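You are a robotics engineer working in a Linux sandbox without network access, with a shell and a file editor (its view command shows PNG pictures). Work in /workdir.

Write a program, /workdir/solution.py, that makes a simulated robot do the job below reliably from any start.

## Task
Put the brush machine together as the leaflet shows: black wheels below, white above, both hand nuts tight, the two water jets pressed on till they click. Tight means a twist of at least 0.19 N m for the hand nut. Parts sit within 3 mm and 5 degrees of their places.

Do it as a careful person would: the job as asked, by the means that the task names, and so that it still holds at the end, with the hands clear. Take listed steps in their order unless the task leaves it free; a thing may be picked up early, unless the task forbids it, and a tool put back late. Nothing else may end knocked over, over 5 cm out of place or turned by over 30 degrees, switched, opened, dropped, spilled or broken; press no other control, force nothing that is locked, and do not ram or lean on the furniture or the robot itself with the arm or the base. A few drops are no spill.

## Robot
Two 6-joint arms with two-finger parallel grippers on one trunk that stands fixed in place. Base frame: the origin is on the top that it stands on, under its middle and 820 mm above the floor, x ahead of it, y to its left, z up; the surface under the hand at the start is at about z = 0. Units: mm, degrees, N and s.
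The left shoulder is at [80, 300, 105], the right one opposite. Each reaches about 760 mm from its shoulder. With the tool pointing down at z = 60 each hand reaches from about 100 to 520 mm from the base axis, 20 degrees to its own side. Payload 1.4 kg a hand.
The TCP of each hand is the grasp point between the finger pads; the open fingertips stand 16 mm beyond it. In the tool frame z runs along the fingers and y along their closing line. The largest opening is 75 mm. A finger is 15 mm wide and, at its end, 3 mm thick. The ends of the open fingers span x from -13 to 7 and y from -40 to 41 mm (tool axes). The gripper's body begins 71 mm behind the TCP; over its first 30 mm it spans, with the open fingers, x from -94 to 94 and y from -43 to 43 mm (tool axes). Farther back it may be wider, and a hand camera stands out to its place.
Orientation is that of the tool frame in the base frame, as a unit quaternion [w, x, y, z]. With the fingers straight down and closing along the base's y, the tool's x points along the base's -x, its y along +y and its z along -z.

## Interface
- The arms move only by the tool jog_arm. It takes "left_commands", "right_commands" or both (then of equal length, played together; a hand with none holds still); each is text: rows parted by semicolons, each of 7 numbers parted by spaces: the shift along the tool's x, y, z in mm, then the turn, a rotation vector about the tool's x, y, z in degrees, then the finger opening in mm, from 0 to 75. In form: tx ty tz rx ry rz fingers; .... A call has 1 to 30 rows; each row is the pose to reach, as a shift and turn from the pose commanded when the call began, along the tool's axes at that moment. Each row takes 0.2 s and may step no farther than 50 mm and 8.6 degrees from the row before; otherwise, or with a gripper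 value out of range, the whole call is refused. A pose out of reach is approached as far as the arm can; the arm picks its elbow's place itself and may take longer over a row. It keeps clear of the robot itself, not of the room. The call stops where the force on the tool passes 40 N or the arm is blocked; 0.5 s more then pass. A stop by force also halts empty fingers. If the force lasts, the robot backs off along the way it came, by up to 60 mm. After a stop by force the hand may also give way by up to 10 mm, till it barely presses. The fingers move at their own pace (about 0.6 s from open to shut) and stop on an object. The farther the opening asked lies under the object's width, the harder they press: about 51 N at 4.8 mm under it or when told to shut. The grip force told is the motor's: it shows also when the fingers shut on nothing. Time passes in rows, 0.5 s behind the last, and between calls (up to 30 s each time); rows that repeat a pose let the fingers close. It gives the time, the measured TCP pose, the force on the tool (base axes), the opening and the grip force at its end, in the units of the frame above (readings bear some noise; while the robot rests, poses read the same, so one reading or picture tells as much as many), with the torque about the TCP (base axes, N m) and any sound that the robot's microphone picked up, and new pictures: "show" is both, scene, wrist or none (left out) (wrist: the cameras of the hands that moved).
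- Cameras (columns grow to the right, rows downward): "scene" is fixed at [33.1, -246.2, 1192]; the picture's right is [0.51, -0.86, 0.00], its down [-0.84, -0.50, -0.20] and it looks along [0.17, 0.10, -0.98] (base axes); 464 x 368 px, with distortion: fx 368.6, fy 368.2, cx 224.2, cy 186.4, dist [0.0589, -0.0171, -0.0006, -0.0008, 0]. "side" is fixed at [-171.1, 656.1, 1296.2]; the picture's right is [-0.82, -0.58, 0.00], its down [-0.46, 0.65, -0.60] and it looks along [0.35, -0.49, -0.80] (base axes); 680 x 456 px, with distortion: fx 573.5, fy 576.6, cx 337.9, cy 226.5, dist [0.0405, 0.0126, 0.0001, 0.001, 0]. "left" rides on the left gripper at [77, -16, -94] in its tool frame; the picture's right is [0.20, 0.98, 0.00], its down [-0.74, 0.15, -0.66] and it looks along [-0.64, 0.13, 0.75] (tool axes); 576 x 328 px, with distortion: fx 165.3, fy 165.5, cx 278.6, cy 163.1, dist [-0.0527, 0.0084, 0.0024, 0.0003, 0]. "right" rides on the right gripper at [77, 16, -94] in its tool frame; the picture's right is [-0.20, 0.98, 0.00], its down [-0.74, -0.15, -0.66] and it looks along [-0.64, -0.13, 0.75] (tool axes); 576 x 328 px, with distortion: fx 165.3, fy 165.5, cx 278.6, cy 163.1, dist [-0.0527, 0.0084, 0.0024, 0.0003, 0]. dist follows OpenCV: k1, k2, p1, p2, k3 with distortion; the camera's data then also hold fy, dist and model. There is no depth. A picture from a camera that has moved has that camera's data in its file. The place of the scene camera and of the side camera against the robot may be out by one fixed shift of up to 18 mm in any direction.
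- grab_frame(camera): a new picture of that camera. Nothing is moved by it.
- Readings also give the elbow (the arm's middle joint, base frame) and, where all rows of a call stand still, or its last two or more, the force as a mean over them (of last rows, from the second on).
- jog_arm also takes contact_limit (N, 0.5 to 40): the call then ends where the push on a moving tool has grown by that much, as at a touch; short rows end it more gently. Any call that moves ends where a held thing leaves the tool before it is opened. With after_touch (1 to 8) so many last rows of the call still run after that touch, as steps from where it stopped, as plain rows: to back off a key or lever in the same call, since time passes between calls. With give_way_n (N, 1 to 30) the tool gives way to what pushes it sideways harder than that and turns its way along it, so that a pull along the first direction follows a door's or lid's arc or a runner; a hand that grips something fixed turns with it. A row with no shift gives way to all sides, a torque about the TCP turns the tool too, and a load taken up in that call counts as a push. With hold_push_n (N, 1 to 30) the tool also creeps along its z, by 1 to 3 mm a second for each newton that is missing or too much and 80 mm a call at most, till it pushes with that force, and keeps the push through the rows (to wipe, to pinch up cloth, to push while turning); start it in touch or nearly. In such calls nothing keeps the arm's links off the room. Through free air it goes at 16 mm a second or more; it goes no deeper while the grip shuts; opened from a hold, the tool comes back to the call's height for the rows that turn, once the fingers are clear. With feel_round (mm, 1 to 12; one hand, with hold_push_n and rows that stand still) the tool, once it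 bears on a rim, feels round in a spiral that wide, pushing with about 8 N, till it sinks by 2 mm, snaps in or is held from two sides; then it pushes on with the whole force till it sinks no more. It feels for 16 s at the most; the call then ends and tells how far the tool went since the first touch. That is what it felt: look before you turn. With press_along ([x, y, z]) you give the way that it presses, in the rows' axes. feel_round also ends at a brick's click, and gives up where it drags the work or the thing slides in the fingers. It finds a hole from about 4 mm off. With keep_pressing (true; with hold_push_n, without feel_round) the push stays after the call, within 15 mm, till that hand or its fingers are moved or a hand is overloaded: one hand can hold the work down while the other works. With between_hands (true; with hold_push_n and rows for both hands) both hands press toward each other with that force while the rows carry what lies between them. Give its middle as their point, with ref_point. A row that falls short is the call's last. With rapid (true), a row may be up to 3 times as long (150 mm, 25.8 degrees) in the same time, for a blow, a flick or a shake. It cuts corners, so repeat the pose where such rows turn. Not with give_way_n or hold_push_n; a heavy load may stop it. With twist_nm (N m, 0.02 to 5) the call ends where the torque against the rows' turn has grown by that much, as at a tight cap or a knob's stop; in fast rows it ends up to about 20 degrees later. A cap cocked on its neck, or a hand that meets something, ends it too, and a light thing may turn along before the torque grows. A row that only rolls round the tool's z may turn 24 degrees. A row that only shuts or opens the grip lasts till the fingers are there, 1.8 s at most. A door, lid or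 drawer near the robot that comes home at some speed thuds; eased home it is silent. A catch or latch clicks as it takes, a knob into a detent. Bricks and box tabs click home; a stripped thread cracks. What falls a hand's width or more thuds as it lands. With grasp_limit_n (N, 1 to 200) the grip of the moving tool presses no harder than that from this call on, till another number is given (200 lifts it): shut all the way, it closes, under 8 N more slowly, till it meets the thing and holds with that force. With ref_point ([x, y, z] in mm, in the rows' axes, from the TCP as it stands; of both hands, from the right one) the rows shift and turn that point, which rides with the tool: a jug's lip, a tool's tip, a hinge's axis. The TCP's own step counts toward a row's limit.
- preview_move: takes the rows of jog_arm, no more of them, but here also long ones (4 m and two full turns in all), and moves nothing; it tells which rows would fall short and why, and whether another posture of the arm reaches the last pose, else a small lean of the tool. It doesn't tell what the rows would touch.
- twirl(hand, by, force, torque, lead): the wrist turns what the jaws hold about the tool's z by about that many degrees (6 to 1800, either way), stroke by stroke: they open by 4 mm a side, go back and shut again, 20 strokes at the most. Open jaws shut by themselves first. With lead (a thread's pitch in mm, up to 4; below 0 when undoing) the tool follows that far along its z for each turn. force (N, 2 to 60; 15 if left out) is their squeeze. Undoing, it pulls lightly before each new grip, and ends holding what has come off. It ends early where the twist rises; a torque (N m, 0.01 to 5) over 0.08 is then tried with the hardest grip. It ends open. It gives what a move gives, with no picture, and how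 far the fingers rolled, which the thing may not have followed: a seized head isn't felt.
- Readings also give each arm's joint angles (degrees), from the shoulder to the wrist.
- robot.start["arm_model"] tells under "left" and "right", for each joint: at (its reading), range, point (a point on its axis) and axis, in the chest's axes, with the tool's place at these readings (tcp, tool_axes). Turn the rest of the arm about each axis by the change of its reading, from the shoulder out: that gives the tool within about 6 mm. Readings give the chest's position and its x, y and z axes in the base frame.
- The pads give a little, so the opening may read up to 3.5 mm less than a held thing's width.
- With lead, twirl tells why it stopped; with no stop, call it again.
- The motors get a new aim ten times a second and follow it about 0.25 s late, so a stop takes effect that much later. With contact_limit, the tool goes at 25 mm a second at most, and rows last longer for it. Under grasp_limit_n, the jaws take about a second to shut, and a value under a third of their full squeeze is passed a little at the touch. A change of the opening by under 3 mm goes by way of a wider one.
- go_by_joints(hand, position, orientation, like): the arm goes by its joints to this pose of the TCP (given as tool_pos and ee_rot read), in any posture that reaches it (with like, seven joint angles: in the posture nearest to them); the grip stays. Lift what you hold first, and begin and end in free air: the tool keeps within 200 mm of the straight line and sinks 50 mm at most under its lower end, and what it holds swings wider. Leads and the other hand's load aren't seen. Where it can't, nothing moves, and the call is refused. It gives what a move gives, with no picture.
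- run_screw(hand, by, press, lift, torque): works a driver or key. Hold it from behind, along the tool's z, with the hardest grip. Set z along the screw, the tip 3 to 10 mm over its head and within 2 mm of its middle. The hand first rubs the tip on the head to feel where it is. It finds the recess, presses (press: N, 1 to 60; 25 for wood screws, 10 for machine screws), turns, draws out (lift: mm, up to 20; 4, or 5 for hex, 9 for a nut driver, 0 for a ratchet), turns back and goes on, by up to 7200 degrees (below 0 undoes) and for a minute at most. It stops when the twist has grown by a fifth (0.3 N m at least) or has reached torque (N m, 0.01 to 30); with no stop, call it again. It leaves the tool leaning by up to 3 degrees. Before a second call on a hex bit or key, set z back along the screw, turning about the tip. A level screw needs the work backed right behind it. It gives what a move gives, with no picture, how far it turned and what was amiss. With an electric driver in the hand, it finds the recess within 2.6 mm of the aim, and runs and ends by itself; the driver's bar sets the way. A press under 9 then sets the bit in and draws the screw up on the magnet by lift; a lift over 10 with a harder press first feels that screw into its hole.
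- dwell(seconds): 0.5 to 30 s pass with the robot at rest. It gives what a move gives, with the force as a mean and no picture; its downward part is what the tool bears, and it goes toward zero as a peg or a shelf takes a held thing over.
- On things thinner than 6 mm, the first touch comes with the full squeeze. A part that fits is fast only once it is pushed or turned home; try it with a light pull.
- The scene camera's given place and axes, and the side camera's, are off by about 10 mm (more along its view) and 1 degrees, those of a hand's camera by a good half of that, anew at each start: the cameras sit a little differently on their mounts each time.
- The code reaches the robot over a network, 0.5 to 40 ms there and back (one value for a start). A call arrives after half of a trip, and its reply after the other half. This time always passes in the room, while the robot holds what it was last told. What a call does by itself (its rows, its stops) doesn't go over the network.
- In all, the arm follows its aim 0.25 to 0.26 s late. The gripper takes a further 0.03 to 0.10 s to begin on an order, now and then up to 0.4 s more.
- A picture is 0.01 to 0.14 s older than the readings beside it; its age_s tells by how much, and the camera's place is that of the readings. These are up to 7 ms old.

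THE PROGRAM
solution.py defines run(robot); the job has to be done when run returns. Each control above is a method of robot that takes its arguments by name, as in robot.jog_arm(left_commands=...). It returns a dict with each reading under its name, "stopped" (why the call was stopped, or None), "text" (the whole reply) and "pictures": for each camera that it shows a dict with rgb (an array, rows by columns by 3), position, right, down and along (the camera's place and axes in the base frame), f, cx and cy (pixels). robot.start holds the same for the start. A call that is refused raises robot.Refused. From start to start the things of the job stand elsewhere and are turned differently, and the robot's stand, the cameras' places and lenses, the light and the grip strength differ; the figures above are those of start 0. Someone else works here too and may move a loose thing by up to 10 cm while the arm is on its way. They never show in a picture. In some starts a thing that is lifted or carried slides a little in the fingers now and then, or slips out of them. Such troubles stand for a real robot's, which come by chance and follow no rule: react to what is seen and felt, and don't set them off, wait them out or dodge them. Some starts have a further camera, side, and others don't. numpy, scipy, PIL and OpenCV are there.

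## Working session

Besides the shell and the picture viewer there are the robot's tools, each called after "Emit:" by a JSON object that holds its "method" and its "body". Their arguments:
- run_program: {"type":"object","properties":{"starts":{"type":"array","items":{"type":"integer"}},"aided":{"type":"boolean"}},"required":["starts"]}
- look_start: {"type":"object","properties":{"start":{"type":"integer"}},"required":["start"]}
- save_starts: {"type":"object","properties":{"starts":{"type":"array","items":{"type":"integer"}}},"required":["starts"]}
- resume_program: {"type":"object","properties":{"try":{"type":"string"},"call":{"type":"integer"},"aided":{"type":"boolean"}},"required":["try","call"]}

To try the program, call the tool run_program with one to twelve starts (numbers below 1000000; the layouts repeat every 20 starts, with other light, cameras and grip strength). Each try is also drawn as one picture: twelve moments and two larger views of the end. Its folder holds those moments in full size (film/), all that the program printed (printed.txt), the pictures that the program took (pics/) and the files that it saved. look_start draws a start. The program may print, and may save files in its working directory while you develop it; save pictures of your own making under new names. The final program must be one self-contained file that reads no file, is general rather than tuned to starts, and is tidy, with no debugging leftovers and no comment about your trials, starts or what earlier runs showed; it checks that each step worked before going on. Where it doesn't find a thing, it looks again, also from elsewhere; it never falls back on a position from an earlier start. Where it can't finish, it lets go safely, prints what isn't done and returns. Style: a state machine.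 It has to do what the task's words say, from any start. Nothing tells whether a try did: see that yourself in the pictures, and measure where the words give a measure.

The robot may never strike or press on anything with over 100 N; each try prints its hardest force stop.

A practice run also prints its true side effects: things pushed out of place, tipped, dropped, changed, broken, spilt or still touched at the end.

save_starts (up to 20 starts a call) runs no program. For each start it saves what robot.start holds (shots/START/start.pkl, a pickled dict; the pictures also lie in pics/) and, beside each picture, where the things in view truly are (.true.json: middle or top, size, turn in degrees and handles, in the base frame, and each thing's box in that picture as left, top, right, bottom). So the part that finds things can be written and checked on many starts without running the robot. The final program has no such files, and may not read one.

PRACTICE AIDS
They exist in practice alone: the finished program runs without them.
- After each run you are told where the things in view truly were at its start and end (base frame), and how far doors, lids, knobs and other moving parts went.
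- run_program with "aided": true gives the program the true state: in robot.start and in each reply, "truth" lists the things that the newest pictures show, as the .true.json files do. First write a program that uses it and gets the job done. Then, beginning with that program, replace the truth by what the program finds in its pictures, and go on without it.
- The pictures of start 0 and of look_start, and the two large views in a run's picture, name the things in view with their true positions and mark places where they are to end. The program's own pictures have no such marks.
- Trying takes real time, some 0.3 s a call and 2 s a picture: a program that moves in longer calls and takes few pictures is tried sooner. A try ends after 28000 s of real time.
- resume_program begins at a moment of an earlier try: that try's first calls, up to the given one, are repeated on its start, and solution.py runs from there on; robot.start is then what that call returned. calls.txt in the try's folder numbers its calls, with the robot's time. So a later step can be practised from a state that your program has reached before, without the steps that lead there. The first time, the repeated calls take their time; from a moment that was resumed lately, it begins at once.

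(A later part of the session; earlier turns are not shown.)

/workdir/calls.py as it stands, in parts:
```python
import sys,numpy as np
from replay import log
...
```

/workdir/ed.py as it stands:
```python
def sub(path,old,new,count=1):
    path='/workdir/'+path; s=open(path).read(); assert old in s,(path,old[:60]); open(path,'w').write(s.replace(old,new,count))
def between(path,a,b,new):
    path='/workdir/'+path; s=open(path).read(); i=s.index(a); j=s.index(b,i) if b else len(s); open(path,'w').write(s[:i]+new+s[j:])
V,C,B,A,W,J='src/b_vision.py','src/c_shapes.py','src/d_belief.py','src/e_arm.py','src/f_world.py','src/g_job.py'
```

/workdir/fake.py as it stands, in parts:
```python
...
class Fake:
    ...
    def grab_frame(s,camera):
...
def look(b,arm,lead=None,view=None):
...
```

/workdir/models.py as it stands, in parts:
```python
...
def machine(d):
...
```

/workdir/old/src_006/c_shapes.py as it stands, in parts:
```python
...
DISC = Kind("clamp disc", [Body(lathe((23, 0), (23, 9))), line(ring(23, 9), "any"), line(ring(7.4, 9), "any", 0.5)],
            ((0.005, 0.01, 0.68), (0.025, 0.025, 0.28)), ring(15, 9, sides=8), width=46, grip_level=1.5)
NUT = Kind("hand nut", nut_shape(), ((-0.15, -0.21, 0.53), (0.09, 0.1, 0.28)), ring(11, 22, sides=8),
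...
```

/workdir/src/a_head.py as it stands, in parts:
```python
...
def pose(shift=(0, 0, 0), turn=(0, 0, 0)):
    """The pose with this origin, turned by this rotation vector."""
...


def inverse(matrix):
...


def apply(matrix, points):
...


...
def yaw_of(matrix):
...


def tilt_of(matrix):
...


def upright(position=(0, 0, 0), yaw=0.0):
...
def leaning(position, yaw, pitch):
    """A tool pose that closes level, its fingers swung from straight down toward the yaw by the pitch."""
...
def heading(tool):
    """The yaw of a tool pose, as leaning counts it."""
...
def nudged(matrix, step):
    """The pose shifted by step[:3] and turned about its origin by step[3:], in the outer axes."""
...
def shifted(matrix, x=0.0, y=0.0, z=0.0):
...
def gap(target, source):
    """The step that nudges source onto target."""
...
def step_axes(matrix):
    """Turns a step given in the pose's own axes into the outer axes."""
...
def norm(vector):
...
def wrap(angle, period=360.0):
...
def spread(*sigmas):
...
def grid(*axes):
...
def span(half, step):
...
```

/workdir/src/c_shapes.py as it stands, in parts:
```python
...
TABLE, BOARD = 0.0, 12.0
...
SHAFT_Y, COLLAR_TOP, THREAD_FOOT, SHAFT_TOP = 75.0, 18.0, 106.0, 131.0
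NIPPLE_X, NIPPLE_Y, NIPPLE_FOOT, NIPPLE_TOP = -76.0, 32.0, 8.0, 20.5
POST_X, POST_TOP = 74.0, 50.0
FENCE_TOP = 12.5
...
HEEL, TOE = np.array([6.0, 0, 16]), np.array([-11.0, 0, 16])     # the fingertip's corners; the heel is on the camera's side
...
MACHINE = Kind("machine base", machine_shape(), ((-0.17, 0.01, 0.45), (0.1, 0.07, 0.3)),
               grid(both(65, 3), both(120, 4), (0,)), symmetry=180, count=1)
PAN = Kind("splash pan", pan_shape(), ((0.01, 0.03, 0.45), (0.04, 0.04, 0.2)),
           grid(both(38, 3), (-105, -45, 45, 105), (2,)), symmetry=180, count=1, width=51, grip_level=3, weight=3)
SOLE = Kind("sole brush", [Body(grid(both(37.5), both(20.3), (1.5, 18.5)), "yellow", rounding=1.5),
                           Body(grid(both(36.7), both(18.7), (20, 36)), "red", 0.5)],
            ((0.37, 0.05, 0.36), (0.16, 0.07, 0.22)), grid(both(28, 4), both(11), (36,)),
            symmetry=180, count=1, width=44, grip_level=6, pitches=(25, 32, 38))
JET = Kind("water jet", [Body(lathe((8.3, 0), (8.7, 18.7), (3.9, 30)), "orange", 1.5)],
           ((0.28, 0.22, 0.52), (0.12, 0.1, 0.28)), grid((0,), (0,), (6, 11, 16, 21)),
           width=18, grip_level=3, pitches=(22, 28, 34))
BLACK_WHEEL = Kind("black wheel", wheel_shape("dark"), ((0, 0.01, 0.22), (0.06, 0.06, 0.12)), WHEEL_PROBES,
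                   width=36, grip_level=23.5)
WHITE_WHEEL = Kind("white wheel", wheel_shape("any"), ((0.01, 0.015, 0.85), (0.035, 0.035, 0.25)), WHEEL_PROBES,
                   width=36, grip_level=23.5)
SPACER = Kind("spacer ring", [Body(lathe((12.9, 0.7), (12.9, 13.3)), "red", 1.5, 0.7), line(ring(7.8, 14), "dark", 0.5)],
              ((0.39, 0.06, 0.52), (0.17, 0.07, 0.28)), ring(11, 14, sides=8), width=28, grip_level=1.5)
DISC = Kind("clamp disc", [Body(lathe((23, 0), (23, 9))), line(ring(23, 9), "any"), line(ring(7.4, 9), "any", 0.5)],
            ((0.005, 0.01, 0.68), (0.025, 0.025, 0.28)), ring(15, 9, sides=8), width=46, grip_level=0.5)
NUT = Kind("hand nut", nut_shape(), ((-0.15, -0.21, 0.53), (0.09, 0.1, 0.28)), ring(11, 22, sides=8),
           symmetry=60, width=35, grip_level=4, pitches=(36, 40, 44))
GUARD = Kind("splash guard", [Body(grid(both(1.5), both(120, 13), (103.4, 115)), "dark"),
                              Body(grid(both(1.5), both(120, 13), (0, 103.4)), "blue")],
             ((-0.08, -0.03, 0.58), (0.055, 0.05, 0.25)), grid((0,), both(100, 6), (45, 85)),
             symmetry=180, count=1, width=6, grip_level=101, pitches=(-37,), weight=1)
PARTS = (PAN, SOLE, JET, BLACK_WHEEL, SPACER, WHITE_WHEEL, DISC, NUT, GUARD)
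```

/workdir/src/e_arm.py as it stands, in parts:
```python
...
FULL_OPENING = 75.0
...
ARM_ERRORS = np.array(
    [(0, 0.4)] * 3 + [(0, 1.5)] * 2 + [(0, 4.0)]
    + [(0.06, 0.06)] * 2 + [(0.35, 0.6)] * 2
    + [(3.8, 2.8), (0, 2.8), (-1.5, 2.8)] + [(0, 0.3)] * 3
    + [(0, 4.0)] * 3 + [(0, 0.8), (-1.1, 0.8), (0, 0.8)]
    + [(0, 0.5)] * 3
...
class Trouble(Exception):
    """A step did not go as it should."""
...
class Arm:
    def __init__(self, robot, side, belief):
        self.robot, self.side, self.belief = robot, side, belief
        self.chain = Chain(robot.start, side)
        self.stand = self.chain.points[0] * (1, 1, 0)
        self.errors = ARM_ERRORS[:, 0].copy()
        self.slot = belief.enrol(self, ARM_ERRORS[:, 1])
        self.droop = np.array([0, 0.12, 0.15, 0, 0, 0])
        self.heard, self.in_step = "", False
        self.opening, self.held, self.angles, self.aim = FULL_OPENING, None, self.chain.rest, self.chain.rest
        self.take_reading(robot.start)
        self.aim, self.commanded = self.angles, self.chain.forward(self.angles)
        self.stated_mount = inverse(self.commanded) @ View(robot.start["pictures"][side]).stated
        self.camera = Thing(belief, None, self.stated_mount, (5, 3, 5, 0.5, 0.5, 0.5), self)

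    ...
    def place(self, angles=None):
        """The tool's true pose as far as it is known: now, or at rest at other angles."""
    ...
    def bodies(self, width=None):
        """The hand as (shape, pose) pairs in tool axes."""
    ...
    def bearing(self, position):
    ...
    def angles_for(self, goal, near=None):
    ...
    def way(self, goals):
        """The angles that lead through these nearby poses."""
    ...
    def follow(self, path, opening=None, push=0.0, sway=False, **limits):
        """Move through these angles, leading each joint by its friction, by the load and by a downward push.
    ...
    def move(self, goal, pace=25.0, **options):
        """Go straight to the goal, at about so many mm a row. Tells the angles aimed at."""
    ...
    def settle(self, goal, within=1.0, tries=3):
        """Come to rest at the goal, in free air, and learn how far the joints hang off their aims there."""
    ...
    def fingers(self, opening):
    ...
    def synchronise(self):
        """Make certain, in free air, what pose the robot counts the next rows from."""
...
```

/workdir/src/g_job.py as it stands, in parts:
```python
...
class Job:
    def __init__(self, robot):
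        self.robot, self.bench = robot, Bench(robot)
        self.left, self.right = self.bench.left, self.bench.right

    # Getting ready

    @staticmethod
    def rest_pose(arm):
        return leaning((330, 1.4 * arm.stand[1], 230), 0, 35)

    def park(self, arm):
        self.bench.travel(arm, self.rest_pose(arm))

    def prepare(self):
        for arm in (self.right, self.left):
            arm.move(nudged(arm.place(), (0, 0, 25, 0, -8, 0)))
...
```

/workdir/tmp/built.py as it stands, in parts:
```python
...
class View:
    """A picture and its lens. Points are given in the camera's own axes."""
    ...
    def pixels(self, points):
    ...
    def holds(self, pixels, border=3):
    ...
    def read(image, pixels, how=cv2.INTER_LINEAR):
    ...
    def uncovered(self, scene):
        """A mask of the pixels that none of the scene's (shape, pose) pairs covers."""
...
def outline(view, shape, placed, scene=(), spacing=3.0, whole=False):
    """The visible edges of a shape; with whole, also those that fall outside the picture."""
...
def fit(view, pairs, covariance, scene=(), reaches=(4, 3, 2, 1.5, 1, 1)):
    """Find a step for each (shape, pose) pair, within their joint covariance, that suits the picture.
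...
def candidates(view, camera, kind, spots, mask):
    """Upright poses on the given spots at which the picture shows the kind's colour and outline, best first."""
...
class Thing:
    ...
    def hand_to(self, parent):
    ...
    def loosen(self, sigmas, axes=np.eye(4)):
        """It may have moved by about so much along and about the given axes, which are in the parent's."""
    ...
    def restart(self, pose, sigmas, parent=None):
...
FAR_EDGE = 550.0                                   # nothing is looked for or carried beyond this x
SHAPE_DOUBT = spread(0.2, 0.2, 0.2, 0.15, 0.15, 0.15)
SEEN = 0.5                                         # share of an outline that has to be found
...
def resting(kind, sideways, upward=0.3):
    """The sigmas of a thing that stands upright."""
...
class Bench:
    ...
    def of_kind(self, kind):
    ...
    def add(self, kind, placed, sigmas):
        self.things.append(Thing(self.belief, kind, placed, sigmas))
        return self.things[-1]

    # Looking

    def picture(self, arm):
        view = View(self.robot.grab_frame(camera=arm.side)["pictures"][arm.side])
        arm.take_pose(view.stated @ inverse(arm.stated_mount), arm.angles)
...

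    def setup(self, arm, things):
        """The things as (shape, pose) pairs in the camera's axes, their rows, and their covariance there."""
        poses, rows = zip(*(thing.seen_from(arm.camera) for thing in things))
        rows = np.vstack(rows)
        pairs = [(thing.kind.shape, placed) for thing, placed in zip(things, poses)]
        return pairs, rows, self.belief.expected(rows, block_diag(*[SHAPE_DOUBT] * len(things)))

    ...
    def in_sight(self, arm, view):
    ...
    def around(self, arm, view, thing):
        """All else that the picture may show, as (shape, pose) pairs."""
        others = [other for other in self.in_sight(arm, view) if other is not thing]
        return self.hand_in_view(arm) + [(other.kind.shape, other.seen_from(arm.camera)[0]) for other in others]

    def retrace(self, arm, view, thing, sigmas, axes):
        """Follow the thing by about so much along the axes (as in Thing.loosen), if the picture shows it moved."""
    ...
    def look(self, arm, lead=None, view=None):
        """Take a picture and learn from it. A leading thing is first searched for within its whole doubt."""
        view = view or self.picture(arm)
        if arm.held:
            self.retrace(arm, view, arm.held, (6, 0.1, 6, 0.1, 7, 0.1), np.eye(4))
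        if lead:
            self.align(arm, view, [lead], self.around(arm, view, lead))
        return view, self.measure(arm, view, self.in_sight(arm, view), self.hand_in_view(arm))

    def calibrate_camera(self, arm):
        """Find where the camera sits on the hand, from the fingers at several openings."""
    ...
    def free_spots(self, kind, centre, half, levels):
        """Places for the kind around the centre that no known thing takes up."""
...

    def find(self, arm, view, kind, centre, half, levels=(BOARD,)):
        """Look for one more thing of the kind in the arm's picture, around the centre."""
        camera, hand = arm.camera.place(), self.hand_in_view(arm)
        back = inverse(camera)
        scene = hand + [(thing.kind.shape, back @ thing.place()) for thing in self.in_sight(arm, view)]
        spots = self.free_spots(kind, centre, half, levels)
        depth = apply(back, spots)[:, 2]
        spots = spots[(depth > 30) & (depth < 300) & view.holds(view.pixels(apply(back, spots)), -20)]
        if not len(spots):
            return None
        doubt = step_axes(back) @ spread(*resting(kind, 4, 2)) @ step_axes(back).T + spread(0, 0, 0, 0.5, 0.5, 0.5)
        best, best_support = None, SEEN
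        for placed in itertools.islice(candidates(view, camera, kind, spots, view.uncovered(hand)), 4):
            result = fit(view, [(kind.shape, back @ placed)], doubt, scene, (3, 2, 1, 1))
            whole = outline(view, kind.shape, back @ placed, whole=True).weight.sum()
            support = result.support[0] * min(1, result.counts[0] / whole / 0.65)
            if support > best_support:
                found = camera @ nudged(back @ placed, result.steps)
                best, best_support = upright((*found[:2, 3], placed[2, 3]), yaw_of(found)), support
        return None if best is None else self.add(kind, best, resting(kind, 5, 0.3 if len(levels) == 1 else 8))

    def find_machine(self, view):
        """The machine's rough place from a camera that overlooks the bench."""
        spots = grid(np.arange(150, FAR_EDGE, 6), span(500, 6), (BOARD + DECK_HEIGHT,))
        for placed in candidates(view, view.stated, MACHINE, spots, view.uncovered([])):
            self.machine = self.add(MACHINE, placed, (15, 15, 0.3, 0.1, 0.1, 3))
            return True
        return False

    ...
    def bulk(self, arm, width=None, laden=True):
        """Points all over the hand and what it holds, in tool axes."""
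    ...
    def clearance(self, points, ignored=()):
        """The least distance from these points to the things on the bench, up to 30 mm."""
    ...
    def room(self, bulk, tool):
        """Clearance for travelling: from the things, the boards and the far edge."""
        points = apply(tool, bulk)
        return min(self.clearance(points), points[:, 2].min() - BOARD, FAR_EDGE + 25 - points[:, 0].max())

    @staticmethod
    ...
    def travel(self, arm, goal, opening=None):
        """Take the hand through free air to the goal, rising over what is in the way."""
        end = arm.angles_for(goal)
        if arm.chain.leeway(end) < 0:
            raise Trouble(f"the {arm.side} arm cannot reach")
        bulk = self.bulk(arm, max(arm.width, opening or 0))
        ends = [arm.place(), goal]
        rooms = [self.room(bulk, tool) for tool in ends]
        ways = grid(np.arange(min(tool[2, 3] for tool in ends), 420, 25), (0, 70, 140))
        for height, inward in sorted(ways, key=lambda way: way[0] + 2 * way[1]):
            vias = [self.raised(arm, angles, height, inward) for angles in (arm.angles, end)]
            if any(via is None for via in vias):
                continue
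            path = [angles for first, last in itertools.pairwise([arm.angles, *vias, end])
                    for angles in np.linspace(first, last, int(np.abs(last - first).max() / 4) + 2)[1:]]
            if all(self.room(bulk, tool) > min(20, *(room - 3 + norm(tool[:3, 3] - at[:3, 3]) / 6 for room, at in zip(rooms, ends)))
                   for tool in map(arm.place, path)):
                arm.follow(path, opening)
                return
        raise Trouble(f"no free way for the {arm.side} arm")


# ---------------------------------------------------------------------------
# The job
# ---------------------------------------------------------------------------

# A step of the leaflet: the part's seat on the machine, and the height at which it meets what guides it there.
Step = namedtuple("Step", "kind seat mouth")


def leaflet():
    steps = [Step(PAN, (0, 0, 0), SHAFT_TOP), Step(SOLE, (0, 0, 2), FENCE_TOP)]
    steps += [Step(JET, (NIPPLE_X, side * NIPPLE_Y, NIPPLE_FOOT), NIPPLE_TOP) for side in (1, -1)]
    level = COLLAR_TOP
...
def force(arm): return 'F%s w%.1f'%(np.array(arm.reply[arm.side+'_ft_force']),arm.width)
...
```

```bash
cd /workdir && python3 - <<'E'
from ed import *
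sub(W,'''SHAPE_DOUBT =''','''POLE_RADIUS = 75.0                                 # the camera pole stands at the origin
SHAPE_DOUBT =''')
sub(W,'''        return self.things[-1]

''','''        return self.things[-1]

    def other(self, arm):
        return self.left if arm is self.right else self.right

''')
between(W,'    @staticmethod\n    def hand_in_view','    def setup','''    def hands_in_view(self, arm):
        """The arm's own fingers and palm, then those of the other, as (shape, pose) pairs in the camera's axes."""
        other = inverse(arm.camera.place()) @ self.other(arm).place()
        pairs = [(shape, inverse(arm.camera.pose) @ placed) for shape, placed in arm.bodies()]
        return pairs + [(shape, other @ placed) for shape, placed in self.other(arm).bodies() if other[2, 3] > 150]

''')
s=open(W).read().replace('self.hand_in_view','self.hands_in_view'); open(W,'w').write(s)
sub(W,'''        if arm.held:
            self.retrace(arm, view, arm.held, (6, 0.1, 6, 0.1, 7, 0.1), np.eye(4))
''','''        for thing in self.in_sight(arm, view):
            if isinstance(thing.parent, Arm):
                self.retrace(arm, view, thing, (6, 0.1, 6, 0.1, 7, 0.1), np.eye(4))
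''')
between(W,'    def find(self','    def find_machine','''    def sighting(self, arm, view, kind, spots):
        """The upright pose, on one of the spots, at which the arm's picture shows a thing of the kind; or None."""
        camera, hands = arm.camera.place(), self.hands_in_view(arm)
        back = inverse(camera)
        scene = hands + [(thing.kind.shape, back @ thing.place()) for thing in self.in_sight(arm, view)]
        depth = apply(back, spots)[:, 2]
        spots = spots[(depth > 30) & (depth < 300) & view.holds(view.pixels(apply(back, spots)), -20)]
        if not len(spots):
            return None
        doubt = step_axes(back) @ spread(*resting(kind, 4, 2)) @ step_axes(back).T + spread(0, 0, 0, 0.5, 0.5, 0.5)
        best, best_support = None, SEEN
        for placed in itertools.islice(candidates(view, camera, kind, spots, view.uncovered(hands)), 4):
            result = fit(view, [(kind.shape, back @ placed)], doubt, scene, (3, 2, 1, 1))
            whole = outline(view, kind.shape, back @ placed, whole=True).weight.sum()
            support = result.support[0] * min(1, result.counts[0] / whole / 0.65)
            if support > best_support:
                found = camera @ nudged(back @ placed, result.steps)
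                best, best_support = upright((*found[:2, 3], placed[2, 3]), yaw_of(found)), support
        return best

    def find(self, arm, view, kind, centre, half, levels=(BOARD,)):
        """Look for one more thing of the kind in the arm's picture, around the centre."""
        placed = self.sighting(arm, view, kind, self.free_spots(kind, centre, half, levels))
        return None if placed is None else self.add(kind, placed, resting(kind, 5, 0.3 if len(levels) == 1 else 8))

''')
sub(W,'''            self.machine = self.add(MACHINE, placed, (15, 15, 0.3, 0.1, 0.1, 3))
''','''            self.machine = self.machine or self.add(MACHINE, placed, [1] * 6)
            self.machine.restart(placed, (15, 15, 0.3, 0.1, 0.1, 3))
''')
sub(W,'''        """Clearance for travelling: from the things, the boards and the far edge."""
        points = apply(tool, bulk)
        return min(self.clearance(points), points[:, 2].min() - BOARD, FAR_EDGE + 25 - points[:, 0].max())
''','''        """Clearance for travelling: from the things, the boards, the pole and the far edge."""
        points = apply(tool, bulk)
        return min(self.clearance(points), points[:, 2].min() - BOARD, FAR_EDGE + 25 - points[:, 0].max(),
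                   np.linalg.norm(points[:, :2], axis=1).min() - POLE_RADIUS)
''')
sub(W,'''        end = arm.angles_for(goal)
''','''        if not arm.in_step:
            arm.synchronise()
        end = arm.angles_for(goal)
''')
sub(W,'''        raise Trouble(f"no free way for the {arm.side} arm")
''','''        raise Trouble(f"no free way for the {arm.side} arm")

    def park(self, arm):
        if norm(gap(arm.rest_pose, arm.place())[:3]) > 25:
            self.travel(arm, arm.rest_pose)

    def view_from(self, arm, position, yaw, pitch, lead=None):
        """Look from there, with the hand leaning as much more as its reach asks."""
        tools = (leaning(position, yaw, more) for more in range(pitch, 80, 5))
        tool = next((tool for tool in tools if arm.chain.leeway(arm.angles_for(tool)) > 2), None)
        if tool is not None:
            self.travel(arm, tool)
        return self.look(arm, lead)
''')
sub(A,'''        self.errors = ARM_ERRORS''','''        self.rest_pose = leaning((330, 1.4 * self.stand[1], 230), 0, 35)
        self.errors = ARM_ERRORS''')
sub(C,'width=46, grip_level=0.5','width=46, grip_level=1')
sub(C,'width=28, grip_level=1.5','width=28, grip_level=2')
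sub(C,'''                   width=36, grip_level=23.5)
WHITE''','''                   width=36, grip_level=24, weight=0.6)
WHITE''')
sub(C,'width=36, grip_level=23.5)','width=36, grip_level=24, weight=0.6)')
E
rm src/g_job.py
cat > src/g_plan.py <<'E'
# ---------------------------------------------------------------------------
# The leaflet, and the choice of arm and grasp for each of its steps
# ---------------------------------------------------------------------------

# A step: the part's seat on the machine and, counted up from there, the height at which the part
# meets what guides it and the height down to which it goes without force.
Step = namedtuple("Step", "kind seat mouth end")
Plan = namedtuple("Plan", "part arm grasp direct")
RELAY_COST = 25


def leaflet():
    steps = [Step(PAN, (0, 0, 0), SHAFT_TOP, 0), Step(SOLE, (0, 0, 2), FENCE_TOP - 2, FENCE_TOP - 2 - SOLE.grip_level)]
    steps += [Step(JET, (NIPPLE_X, side * NIPPLE_Y, NIPPLE_FOOT), NIPPLE_TOP - NIPPLE_FOOT, 4) for side in (1, -1)]
    level = COLLAR_TOP
    for kind, height in ((BLACK_WHEEL, 34), (SPACER, 14), (WHITE_WHEEL, 34), (DISC, 9), (NUT, 22)):
        steps += [Step(kind, (0, side * SHAFT_Y, level), SHAFT_TOP - level, 12 * (kind is NUT)) for side in (1, -1)]
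        level += height
    return steps + [Step(GUARD, (POST_X, 0, 0), POST_TOP, 0)]


def lifting(kind, height):
    """The step that lifts a part. The guard also leans toward the robot as it rises, or the wrist could not follow."""
    return np.array([0, 0, height, 0, -np.clip(height / 6, 0, 9) * (kind is GUARD), 0])


def hover_height(kind):
    """How far over their grasp the fingertips clear the part."""
    return kind.height - kind.grip_level + 16


class Planner:
    def __init__(self, bench):
        self.bench = bench

    def best_of(self, arm, tools, bulk, lift, ignored=()):
        """The cost and the best of the tool poses that is in reach, there and after the lift, and clear of things."""
        options = [(abs(wrap(heading(tool) - arm.bearing(tool[:3, 3]))) / 15, tool) for tool in tools]
        best = np.inf, None
        for cost, tool in sorted(options, key=lambda option: option[0]):
            if cost >= min(best[0], 8.5):
                break
            postures = [arm.angles_for(at) for at in (tool, nudged(tool, lift))]
            leeway = min(map(arm.chain.leeway, postures))
            if leeway > 2:
                room = self.bench.clearance(apply(tool, bulk), ignored)
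                stretch = max(55 - min(angles[2] for angles in postures), 0)
                cost += max(12 - room, 0) + 0.5 * max(12 - leeway, 0) + 0.5 * stretch
                if room > 1 and cost < best[0]:
                    best = cost, tool
        return best

    def grasp_for(self, arm, part, pitch):
        """The cost and the tool's pose in the part's axes of the best way for this arm to take it."""
        kind, placed = part.kind, part.place()
        if kind is GUARD:
            grasps = [upright(yaw=yaw) @ leaning((-85, 0, kind.grip_level), 0, pitch) @ pose(-TOE) for yaw in (90, -90)]
        else:
            grasps = [upright(yaw=yaw) @ leaning((-3.5, 0, kind.grip_level), 0, pitch) @ pose(-HEEL)
                      for yaw in np.arange(0, 360, kind.symmetry or 15)]
        hand = self.bench.bulk(arm, kind.width + 16)
        cost, tool = self.best_of(arm, [placed @ grasp for grasp in grasps], hand[hand[:, 2] < -20] if part.parent else hand,
                                  lifting(kind, 45), [part])
        return cost, None if tool is None else inverse(placed) @ tool

    def landing_for(self, arm, kind, grasp, places, rise):
        """The cost and the part's pose of the best way to put it, so grasped, in one of the places."""
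        tools = [placed @ upright(yaw=yaw) @ grasp for placed in places for yaw in np.arange(0, 360, kind.symmetry or 10)]
        hand = self.bench.bulk(arm, kind.width + 16, laden=False)
        cost, tool = self.best_of(arm, tools, hand[hand[:, 2] < -20], lifting(kind, rise))
        return cost, None if tool is None else tool @ inverse(grasp)

    def seat_for(self, arm, step, grasp):
        return self.landing_for(arm, step.kind, grasp, [self.bench.machine.place() @ pose(step.seat)], step.mouth + 15)

    def stopover_for(self, arm):
        """A free place for the held part on the bare table beside the machine, where both arms reach."""
        bench, part = self.bench, arm.held
        spots = [upright((*apply(bench.machine.place(), (x, 222, 0))[:2], TABLE), 90) for x in (-130, -90, -50, 10, 70)]
        spots = [spot for spot in spots if bench.clearance(apply(spot, part.kind.points)) > 15]
        spots.sort(key=lambda spot: -bench.clearance(apply(spot, 1.5 * part.kind.points)))
        for spot in spots:
            placed = self.landing_for(arm, part.kind, inverse(part.pose), [spot], 40)[1]
            if placed is not None:
                return placed
        raise Trouble(f"there is no room to set the {part.kind.name} down")

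    def stroke_for(self, arm, step, grasp):
        """The first and the last yaw on the machine of the longest clockwise stroke with a nut so grasped."""
        bench, runs = self.bench, [[]]
        hand = bench.bulk(arm, NUT.width + 20, laden=False)
        for yaw in np.arange(130, -131, -5) - heading(grasp):
            tool = bench.machine.place() @ upright(step.seat, yaw) @ grasp
            if (min(arm.chain.leeway(arm.angles_for(shifted(tool, z=rise))) for rise in (0, step.mouth + 5)) > 3
                    and bench.clearance(apply(tool, hand[hand[:, 2] < -20])) > 6):
                runs[-1].append(yaw)
            else:
                runs.append([])
        run = max(runs, key=len)
        if len(run) < 7:
            raise Trouble("there is no room to turn the hand nut")
        spare = max(len(run) - 25, 0) // 2
        return run[spare], run[-1 - spare]

    def plan(self, step, parts):
        """Which of the parts to take for the step, with which arm and grasp, and whether that arm also mounts it."""
        left, right = self.bench.left, self.bench.right
        plans = []
        for part, arm, (rank, pitch) in itertools.product(parts, (right, left), enumerate(step.kind.pitches)):
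            cost, grasp = self.grasp_for(arm, part, pitch)
            if grasp is not None and (arm is right or step.kind is not NUT):
                cost += rank + 5 * (arm is left) + (0 if part.parent else self.seat_for(arm, step, grasp)[0])
                plans.append((cost, Plan(part, arm, grasp, True)))
        for part in parts if min((cost for cost, _ in plans), default=np.inf) > RELAY_COST else ():
            if not part.parent and norm(part.place()[:2, 3] - apply(self.bench.machine.place(), (-90, 222, 0))[:2]) > 70:
                arm = left if part.place()[1, 3] > 0 else right
                for rank, pitch in enumerate((14, 22, 30)):
                    cost, grasp = self.grasp_for(arm, part, pitch)
                    plans.append((RELAY_COST + cost + rank, Plan(part, arm, grasp, False)))
        cost, plan = min(plans, key=lambda option: option[0], default=(np.inf, None))
        if cost == np.inf:
            raise Trouble(f"the {step.kind.name} cannot be taken")
        return plan


E
cat > src/h_hand.py <<'E'
# ---------------------------------------------------------------------------
# A hand at work. A seat is a part's pose in the machine's axes; heights are counted up from it.
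# ---------------------------------------------------------------------------

STAGE = 12.0                 # mm of one go toward a contact; the soft joints keep the push of so much small
TIGHT = 0.55                 # N m as read, with the wrist's own friction


class Lost(Trouble):
    """A part is not where it was thought to be."""


class Hand:
    def __init__(self, bench, arm):
        self.bench, self.arm = bench, arm
        self.watcher = None

    # Taking hold and letting go

    def holding(self, placed):
        """The tool's pose that has the held part at this one."""
        return placed @ inverse(self.arm.held.pose)

    def gripping(self):
        return self.arm.held is not None and self.arm.width > self.arm.held.kind.width / 3

    def grip(self, part, grasp):
        bench, arm, kind = self.bench, self.arm, part.kind
        hover = hover_height(kind)
        bench.travel(arm, nudged(part.place(), lifting(kind, 0)) @ grasp if not hover else self.above(part, grasp, hover + 6),
                     kind.width + 16)
        arm.settle(self.above(part, grasp, hover), within=3, tries=2)
        part.loosen(resting(kind, 2, 0))
        if bench.look(arm, part)[1].get(part, 0) < SEEN:
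            raise Lost(f"the {kind.name} is not where it was")
        for height in np.linspace(hover, 2, int(hover / 20) + 2)[1:]:
            arm.move(self.above(part, grasp, height), pace=5)
            if gap(arm.place(), self.above(part, grasp, height))[2] > 7:
                raise Trouble(f"the fingers do not get down to the {kind.name}")
        if bench.look(arm)[1].get(part, 1) < 0.5 * SEEN:
            raise Lost(f"the {kind.name} is not between the fingers")
        arm.settle(part.place() @ grasp, within=1.3)
        arm.fingers(0)
        if not -5 < arm.width - kind.width < 4:
            raise Trouble(f"the fingers did not close on the {kind.name}")
        level = inverse(arm.place()) @ part.place() @ upright(yaw=heading(grasp))
        part.hand_to(arm)
        arm.held = part
        part.pose[1, 3] = (apply(part.pose, (0, 0, 0)) - apply(part.pose, grasp[:3, 3] * (kind is GUARD)))[1]
        part.loosen((1.0, 0.3, 0.3, 0.3, 0.7, 1.0 if kind.symmetry else 0), level)
        bench.look(arm)

    @staticmethod
    def above(part, grasp, height):
        return nudged(part.place(), lifting(part.kind, height)) @ grasp

    def lift(self):
        part = self.arm.held
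        self.arm.move(self.above(part, inverse(part.pose), 45 if part.kind is GUARD else 30), pace=8)

    def check_hold(self):
        """See that the held part is still in the fingers, and how it sits there."""
        part = self.arm.held
        if self.gripping():
            part.loosen((0.5, 0.1, 0.5, 0.1, 0.5, 0.1))
            eyes = [self.watcher, self.arm] if self.watcher else [self.arm]
            support = [self.bench.look(eye)[1] for eye in eyes]
            if max(shares.get(part, 0) for shares in support) > 0.6 * SEEN:
                return support[-1]
        raise Trouble(f"the {part.kind.name} has slipped")

    def let_go(self):
        part = self.arm.held
        part.hand_to(None)
        self.arm.held = None
        self.arm.fingers(min(part.kind.width + 16, FULL_OPENING))
        return part

    def draw_back(self, kind):
        """Take the open fingers up and back from a part."""
        arm = self.arm
        arm.move(nudged(arm.place(), lifting(kind, hover_height(kind) - 6)), pace=8)
        if kind is not GUARD:
            arm.move(shifted(arm.place(), *apply(upright(yaw=heading(arm.place())), (-30, 0, 8))))

    def set_down(self, placed):
        arm, part = self.arm, self.arm.held
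        self.bench.travel(arm, self.holding(shifted(placed, z=40)))
        self.check_hold()
        arm.settle(self.holding(shifted(placed, z=9)), within=2, tries=2)
        arm.move(self.holding(shifted(placed, z=-2.5)), pace=3)
        self.let_go()
        part.restart(upright((*part.pose[:2, 3], placed[2, 3]), yaw_of(part.pose)), resting(part.kind, 3, 2))
        self.draw_back(part.kind)

    # Fitting

    def over(self, seat, height):
        return self.holding(self.bench.machine.place() @ nudged(seat, lifting(self.arm.held.kind, height)))

    def height(self, seat):
        return (inverse(self.bench.machine.place() @ seat) @ self.arm.held.place())[2, 3]

    def line_up(self, seat, height):
        """Hold the part still at this height, in line with its seat as the camera sees it."""
        for _ in range(4):
            self.arm.settle(self.over(seat, height), within=0.8, tries=2)
            self.check_hold()
            miss = gap(self.over(seat, height) @ self.arm.held.pose, self.arm.held.place())
            if norm(miss[:2]) < 0.9 and abs(miss[2]) < 2.5:
                break

    def lower(self, seat, height, push=0.0):
        """Take the part toward this height, and tell how far above it it ends."""
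        self.arm.move(self.over(seat, height), pace=3, push=push)
        return self.height(seat) - height

    def stir(self, seat, radius):
        """Circle with the part, bearing down lightly, so that it finds its way."""
        centre, shares = self.over(seat, self.height(seat) - 0.5), np.arange(1, 25) / 24
        sizes = radius * np.minimum(np.minimum(3 * shares, 1), 6 * (1 - shares))
        circle = (shifted(centre, size * np.cos(angle), size * np.sin(angle)) for size, angle in zip(sizes, 6 * np.pi * shares))
        self.arm.follow(self.arm.way(circle), push=2 + radius)

    def sink(self, seat, end):
        """Lower the part to this height, stage by stage, and stir it free where it catches."""
        radii = [2, 3.5, 2, 5, 3.5]
        while self.height(seat) > end + (2 if len(radii) > 3 else 3.5):
            if self.lower(seat, max(self.height(seat) - STAGE, end - 1)) > 3:
                self.lower(seat, self.height(seat))
                self.check_hold()
                if not radii:
                    raise Trouble(f"the {self.arm.held.kind.name} does not go down")
                if self.height(seat) > end + 2:
                    self.stir(seat, radii.pop(0))

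    def withdraw(self, seat, height):
        """Take the part back up to this height. Tells whether it came."""
        while self.height(seat) < height - 5:
            if self.lower(seat, min(self.height(seat) + STAGE, height)) < -5:
                self.lower(seat, self.height(seat))
                return False
        return True

    def press(self, seat):
        """Press a jet on till it clicks. One that made no sound has to stand a light pull."""
        for push in (7, 11, 15, 20, 26):
            if "snap" not in self.arm.heard:
                self.lower(seat, self.height(seat) - 1, push)
        self.lower(seat, self.height(seat) + 0.5)
        if "snap" not in self.arm.heard:
            self.check_hold()
            if self.height(seat) > 2 or self.lower(seat, 1, push=-5) > 1.5:
                raise Trouble("the water jet does not click on")
            self.lower(seat, self.height(seat) - 0.5)

E
cat >> src/h_hand.py <<'E'
    # Screwing. The nut counts as a part of the machine, and the hand goes by the shaft.

    def twist(self):
        """The torque against a clockwise turn."""
        return self.arm.reply[f"{self.arm.side}_wrist_torque"][2]

    def swing(self, nut, grasp, first, last, pace, sink=0.0, **options):
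        """Turn the hand about the shaft, from the first yaw on the machine to the last."""
        yaws = np.linspace(first, last, int(np.ceil(abs(last - first) / pace)) + 1)[1:]
        centre = nut.pose[:3, 3] - (0, 0, sink)
        self.arm.follow(self.arm.way(self.bench.machine.place() @ upright(centre, yaw) @ grasp for yaw in yaws), **options)

    def hand_yaw(self, grasp):
        return yaw_of(inverse(self.bench.machine.place()) @ self.arm.place() @ inverse(grasp))

    def screw(self, step, first, last):
        """Turn the held nut down, stroke by stroke, till it is tight. The fingers end open."""
        bench, arm, nut = self.bench, self.arm, self.arm.held
        grasp = inverse(nut.pose)
        nut.restart(upright(shifted(pose(step.seat), z=self.height(pose(step.seat)))[:3, 3], first), resting(NUT, 0.3, 1), bench.machine)
        arm.held, heights = None, []
        while len(heights) < 12 or heights[-12] - heights[-1] > 1:
            heights.append(nut.pose[2, 3] - step.seat[2])
            if heights[-1] > 1.5:
                self.swing(nut, grasp, first, last, 7, 0.5, push=4, twist_nm=TIGHT)
                tight = bool(arm.reply["stopped"])
            else:
                tight = self.tighten(nut, grasp, first, last)
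            turned = wrap(self.hand_yaw(grasp) - first)
            self.swing(nut, grasp, first + turned, first + turned + 0.1, 7)
            arm.fingers(NUT.width + 20)
            nut.pose = nudged(nut.pose, (0, 0, turned / 360 * 1.4, 0, 0, turned))
            nut.loosen((0, 0, 0.7, 0, 0, 5))
            if not tight:
                self.swing(nut, grasp, first + turned, first, 7)
            if bench.look(arm, nut)[1].get(nut, 0) < 0.6 * SEEN:
                raise Trouble("the hand nut is not on its shaft")
            if tight:
                return
            arm.fingers(0)
            if not -5 < arm.width - NUT.width < 5:
                raise Trouble("the fingers did not close on the hand nut")
        raise Trouble("the hand nut does not run down its thread")

    def tighten(self, nut, grasp, first, last):
        """One slow stroke, which ends where the nut is tight. Tells whether it is."""
        yaws = np.linspace(first, last, int((first - last) / 7) + 1)
        for start, end in itertools.pairwise(yaws):
            self.swing(nut, grasp, start, end, 2.5, 0.3, push=2)
            if self.twist() > TIGHT:
                return True
        return False


E
cat > src/i_job.py <<'E'
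# ---------------------------------------------------------------------------
# The job, as a state machine. Each state is a method that gives the next state.
# ---------------------------------------------------------------------------

TROUBLES_PER_STEP = 7


class State(Enum):
    PREPARE = auto()      # unfold the arms and find where their cameras sit
    LOCATE = auto()       # find the machine base
    SURVEY = auto()       # find the parts
    CHOOSE = auto()       # take up the leaflet's next step and plan it
    SEARCH = auto()       # look for a part that is missing
    PICK = auto()
    SET_DOWN = auto()     # stand the part on the table, for the other arm or a fresh grip
    BRING = auto()
    LOWER = auto()
    PRESS = auto()
    SCREW = auto()
    RELEASE = auto()
    VERIFY = auto()       # see where on its guide the part has ended
    RECOVER = auto()
    INSPECT = auto()      # look over the finished machine
    GIVE_UP = auto()
    FINISH = auto()
    DONE = auto()


class Job:
    def __init__(self, robot):
        self.robot, self.bench = robot, Bench(robot)
        self.planner = Planner(self.bench)
        self.hands = {arm: Hand(self.bench, arm) for arm in (self.bench.right, self.bench.left)}
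        self.to_do, self.mounted = leaflet(), {}
        self.plan = self.seat = self.stroke = None
        self.fastened, self.troubles, self.last_seen = False, 0, None

    @property
    def step(self):
        return self.to_do[0]

    @property
    def hand(self):
        return self.hands[self.plan.arm]

    def run(self):
        state = State.PREPARE
        while state is not State.DONE:
            try:
                state = getattr(self, state.name.lower())()
            except (Trouble, self.robot.Refused) as trouble:
                state = self.after(state, trouble)

    def after(self, state, trouble):
        """The state that follows a trouble."""
        print(f"{state.name.lower()}: {trouble}")
        self.troubles += 1
        if isinstance(trouble, Lost):
            self.forget(self.plan.part)
        if state is State.GIVE_UP:
            return State.FINISH
        if self.troubles > TROUBLES_PER_STEP:
            return State.GIVE_UP
        return state if state in (State.PREPARE, State.LOCATE, State.SURVEY, State.INSPECT) else State.RECOVER

    def forget(self, part):
        self.last_seen = part.place()[:3, 3]
        self.bench.things.remove(part)

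    # Getting ready

    def prepare(self):
        for arm in self.hands:
            arm.move(nudged(arm.place(), (0, 0, 25, 0, -8, 0)))
            arm.move(arm.rest_pose)
            arm.synchronise()
            arm.move(leaning((480, arm.rest_pose[1, 3], 330), 0, 65 + 2 * self.troubles))
            self.bench.calibrate_camera(arm)
            arm.move(arm.rest_pose)
        return State.LOCATE

    def locate(self):
        bench = self.bench
        if not bench.find_machine(View(self.robot.grab_frame(camera="scene")["pictures"]["scene"])):
            raise Trouble("the machine base is not in sight")
        views = {bench.right: (((-95, 0, 170), 10, 22), ((-115, 0, 80), 10, 25), ((-105, 95, 120), 35, 25), ((-40, -140, 170), 30, 28)),
                 bench.left: (((-45, 235, 70), -50, 25), ((-110, 185, 60), -40, 25))}
        for arm, places in views.items():
            for offset, yaw, pitch in places:
                frame = bench.machine.place()
                _, support = bench.view_from(arm, apply(frame, offset), yaw_of(frame) + yaw, pitch, bench.machine)
            bench.park(arm)
            if support.get(bench.machine, 0) < SEEN:
                raise Trouble(f"the {arm.side} camera does not show the machine base")
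        return State.SURVEY

    def survey(self):
        bench = self.bench
        views = {bench.right: ((290, -450, -10), (360, -470, 25), (370, -440, -45)), bench.left: ((280, 300, 0), (400, 300, 0))}
        for arm, places in views.items():
            for x, y, yaw in places:
                view, _ = bench.view_from(arm, (x, y, 150), yaw, 12)
                for kind in PARTS:
                    while len(bench.of_kind(kind)) < kind.count and bench.find(arm, view, kind, (x + 50, y), 260):
                        pass
                bench.look(arm, view=view)
            bench.park(arm)
        return State.CHOOSE

    # One step

    def choose(self):
        if not self.to_do:
            return State.INSPECT
        parts = [part for part in self.bench.of_kind(self.step.kind) if part not in self.mounted.values()]
        if len(parts) < sum(step.kind is self.step.kind for step in self.to_do):
            return State.SEARCH
        self.plan = self.planner.plan(self.step, [part for part in parts if part.parent] or parts)
        return State.PICK

    def search(self):
        """Look where the part was last seen, then ever farther from there."""
        bench, kind = self.bench, self.step.kind
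        spots = grid((240, 340, 440), span(480, 120))
        centre = np.array([340.0, 0]) if self.last_seen is None else self.last_seen[:2]
        spots = [centre, centre, *sorted(spots, key=lambda spot: norm(spot - centre))]
        for number, spot in enumerate(spots):
            arm = bench.left if spot[1] > 50 else bench.right
            bench.park(bench.other(arm))
            yaw = arm.bearing(spot) + 35 * (number == 1) * np.sign(arm.stand[1] - spot[1])
            position = apply(upright((*spot, 140), yaw), (-45, 0, 0))
            while bench.room(bench.bulk(arm), leaning(position, yaw, 20)) < 25 and position[2] < 300:
                position[2] += 20
            view, _ = bench.view_from(arm, position, yaw, 12)
            part = bench.find(arm, view, kind, spot, 200, (BOARD, TABLE))
            if part:
                bench.look(arm, view=view)
                return State.CHOOSE
        self.troubles += TROUBLES_PER_STEP // 2
        raise Trouble(f"the {kind.name} is nowhere to be seen")

    def pick(self):
        part, arm, grasp, direct = self.plan
        on_guide = part.parent is not None
        self.bench.park(self.bench.other(arm))
        self.seat, self.fastened, arm.heard = None, False, ""
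        self.hand.grip(part, grasp)
        if on_guide:
            self.choose_seat(yaw_of(inverse(self.bench.machine.place()) @ part.place()))
            return State.LOWER
        self.hand.lift()
        return State.BRING if direct else State.SET_DOWN

    def set_down(self):
        self.seat = None
        self.hand.set_down(self.planner.stopover_for(self.plan.arm))
        return State.CHOOSE

    def choose_seat(self, yaw=None):
        arm, step = self.plan.arm, self.step
        grasp = inverse(arm.held.pose)
        if step.kind is NUT:
            self.stroke = self.planner.stroke_for(arm, step, grasp)
            yaw = self.stroke[0] if yaw is None else yaw
        elif yaw is None:
            placed = self.planner.seat_for(arm, step, grasp)[1]
            if placed is None:
                raise Trouble(f"the {step.kind.name} cannot be brought to its place")
            yaw = yaw_of(inverse(self.bench.machine.place()) @ placed)
        self.seat = upright(step.seat, yaw)

    def bring(self):
        bench, hand, step = self.bench, self.hand, self.step
        self.choose_seat()
        bench.travel(hand.arm, hand.over(self.seat, step.mouth + 15))
        if step.kind is GUARD:
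            hand.watcher = bench.other(hand.arm)
            bench.view_from(hand.watcher, apply(bench.machine.place(), (-45, 190, 110)), -40, 40, bench.machine)
        hand.check_hold()
        hand.line_up(self.seat, step.mouth + 5)
        return State.LOWER

    def lower(self):
        self.hand.sink(self.seat, self.step.end)
        self.hand.check_hold()
        self.hand.sink(self.seat, self.step.end)
        return {JET: State.PRESS, NUT: State.SCREW}.get(self.step.kind, State.RELEASE)

    def press(self):
        self.hand.press(self.seat)
        self.fastened = True
        return State.RELEASE

    def screw(self):
        self.hand.screw(self.step, *self.stroke)
        self.fastened = True
        self.hand.draw_back(NUT)
        return State.VERIFY

    def release(self):
        part = self.hand.let_go()
        turned = yaw_of(inverse(self.bench.machine.place()) @ part.pose)
        part.restart(upright(self.step.seat, turned), resting(part.kind, 0.5, 0.5), self.bench.machine)
        self.hand.draw_back(part.kind)
        return State.VERIFY

    def verify(self):
        bench, step, part = self.bench, self.step, self.plan.part
        part.loosen((0.7, 0.7, 2, 1, 1, 1))
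        share = bench.look(self.hand.watcher or self.plan.arm)[1].get(part, 0)
        self.hand.watcher = None
        if share < 0.6 * SEEN:
            raise Lost(f"the {part.kind.name} is not on its seat")
        if norm(part.pose[:3, 3] - step.seat) > 3 or tilt_of(part.pose) > 5 or (part.kind in (JET, NUT) and not self.fastened):
            raise Trouble(f"the {part.kind.name} does not sit right")
        self.mounted[self.to_do.pop(0)] = part
        self.troubles, self.plan, self.last_seen = 0, None, None
        return State.CHOOSE

    # When something has gone wrong

    def recover(self):
        if not self.plan:
            return State.CHOOSE
        hand, part = self.hand, self.plan.part
        hand.watcher = None
        if hand.gripping():
            near = self.seat is not None and norm(gap(hand.over(self.seat, 0), hand.arm.place())[:2]) < 30
            if not near or hand.withdraw(self.seat, self.step.mouth + 15):
                return State.BRING if near and self.troubles % 2 else State.SET_DOWN
            return State.RELEASE
        if hand.arm.held:
            self.forget(hand.let_go())
        hand.arm.fingers(min(part.kind.width + 16, FULL_OPENING))
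        self.plan = None
        hand.draw_back(part.kind)
        return State.CHOOSE

    def give_up(self):
        if self.plan and self.hand.gripping():
            self.set_down()
        return State.FINISH

    # The end

    def inspect(self):
        return State.FINISH

    def finish(self):
        for arm in self.hands:
            try:
                self.bench.park(arm)
            except (Trouble, self.robot.Refused) as trouble:
                print(f"finish: {trouble}")
        print("Not done: " + ", ".join(step.kind.name for step in self.to_do) if self.to_do else "The brush machine is together.")
        return State.DONE


def run(robot):
    Job(robot).run()
E
python3 - <<'E'
from ed import *
H='src/h_hand.py'
sub(H,'''        bench.travel(arm, nudged(part.place(), lifting(kind, 0)) @ grasp if not hover else self.above(part, grasp, hover + 6),
                     kind.width + 16)
''','''        bench.travel(arm, self.above(part, grasp, hover + 6), kind.width + 16)
''')
sub(H,'''        part.pose[1, 3] = (apply(part.pose, (0, 0, 0)) - apply(part.pose, grasp[:3, 3] * (kind is GUARD)))[1]
''','''        part.pose[1, 3] -= apply(part.pose, grasp[:3, 3])[1]
''')
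E
python3 calls.py 007_start3 75 90 right | cut -c1-170
```

```text
75 jog_arm 2 {} 119.8 [352.  -99.3 235.6] F [-5.9 -1.5 -5.3] T [-0.04, 0.0, -0.1] w 33.5 50.9 None
76 grab_frame 1 {'camera': 'right'}
77 jog_arm 2 {} 120.9 [350.9 -99.3 234.7] F [4.6 2.2 4.7] T [-0.04, 0.08, 0.0] w 33.5 50.6 None
78 jog_arm 2 {} 121.8 [349.1 -99.8 235. ] F [4.9 1.1 4.3] T [0.07, -0.02, 0.09] w 33.5 51.0 None
79 jog_arm 2 {} 122.8 [ 350.6 -101.2  234.8] F [-3.3  0.1 -2.4] T [-0.04, 0.02, -0.04] w 33.5 50.5 None
80 jog_arm 2 {} 123.7 [351.1 -98.8 235.2] F [-0.9 -1.3  1.4] T [-0.02, 0.09, 0.03] w 33.5 51.5 None
81 grab_frame 1 {'camera': 'right'}
82 jog_arm 6 {} 125.6 [ 350.8 -101.4  227.6] F [4.2 2.9 4.7] T [-0.1, 0.1, -0.12] w 33.5 51.0 None
83 grab_frame 1 {'camera': 'right'}
84 jog_arm 4 {} 127.1 [ 349. -100.  227.] F [3.3 0.2 6.4] T [-0.04, 0.05, -0.07] w 33.5 51.0 None
85 grab_frame 1 {'camera': 'right'}
86 jog_arm 18 {'twist_nm': 0.6} 132.7 [352.  -95.8 218.6] F [-2.5 -5.6 -3.6] T [0.26, 0.04, 0.1] w 33.5 50.5 None
87 grab_frame 1 {'camera': 'right'}
88 jog_arm 2 {} 134.0 [347.4 -98.5 217. ] F [-1.3 -2.6 -0.9] T [0.06, -0.02, 0.06] w 55.9 0.0 None
89 jog_arm 18 {} 138.2 [ 348.9 -100.9  218.3] F [-5.1 -1.3 -5.9] T [0.02, -0.07, -0.11] w 55.9 0.1 None
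90 jog_arm 2 {} 139.3 [ 350.  -101.8  218.1] F [-6.7 -1.1 -0.5] T [0.19, -0.32, -0.16] w 33.7 50.9 None
```

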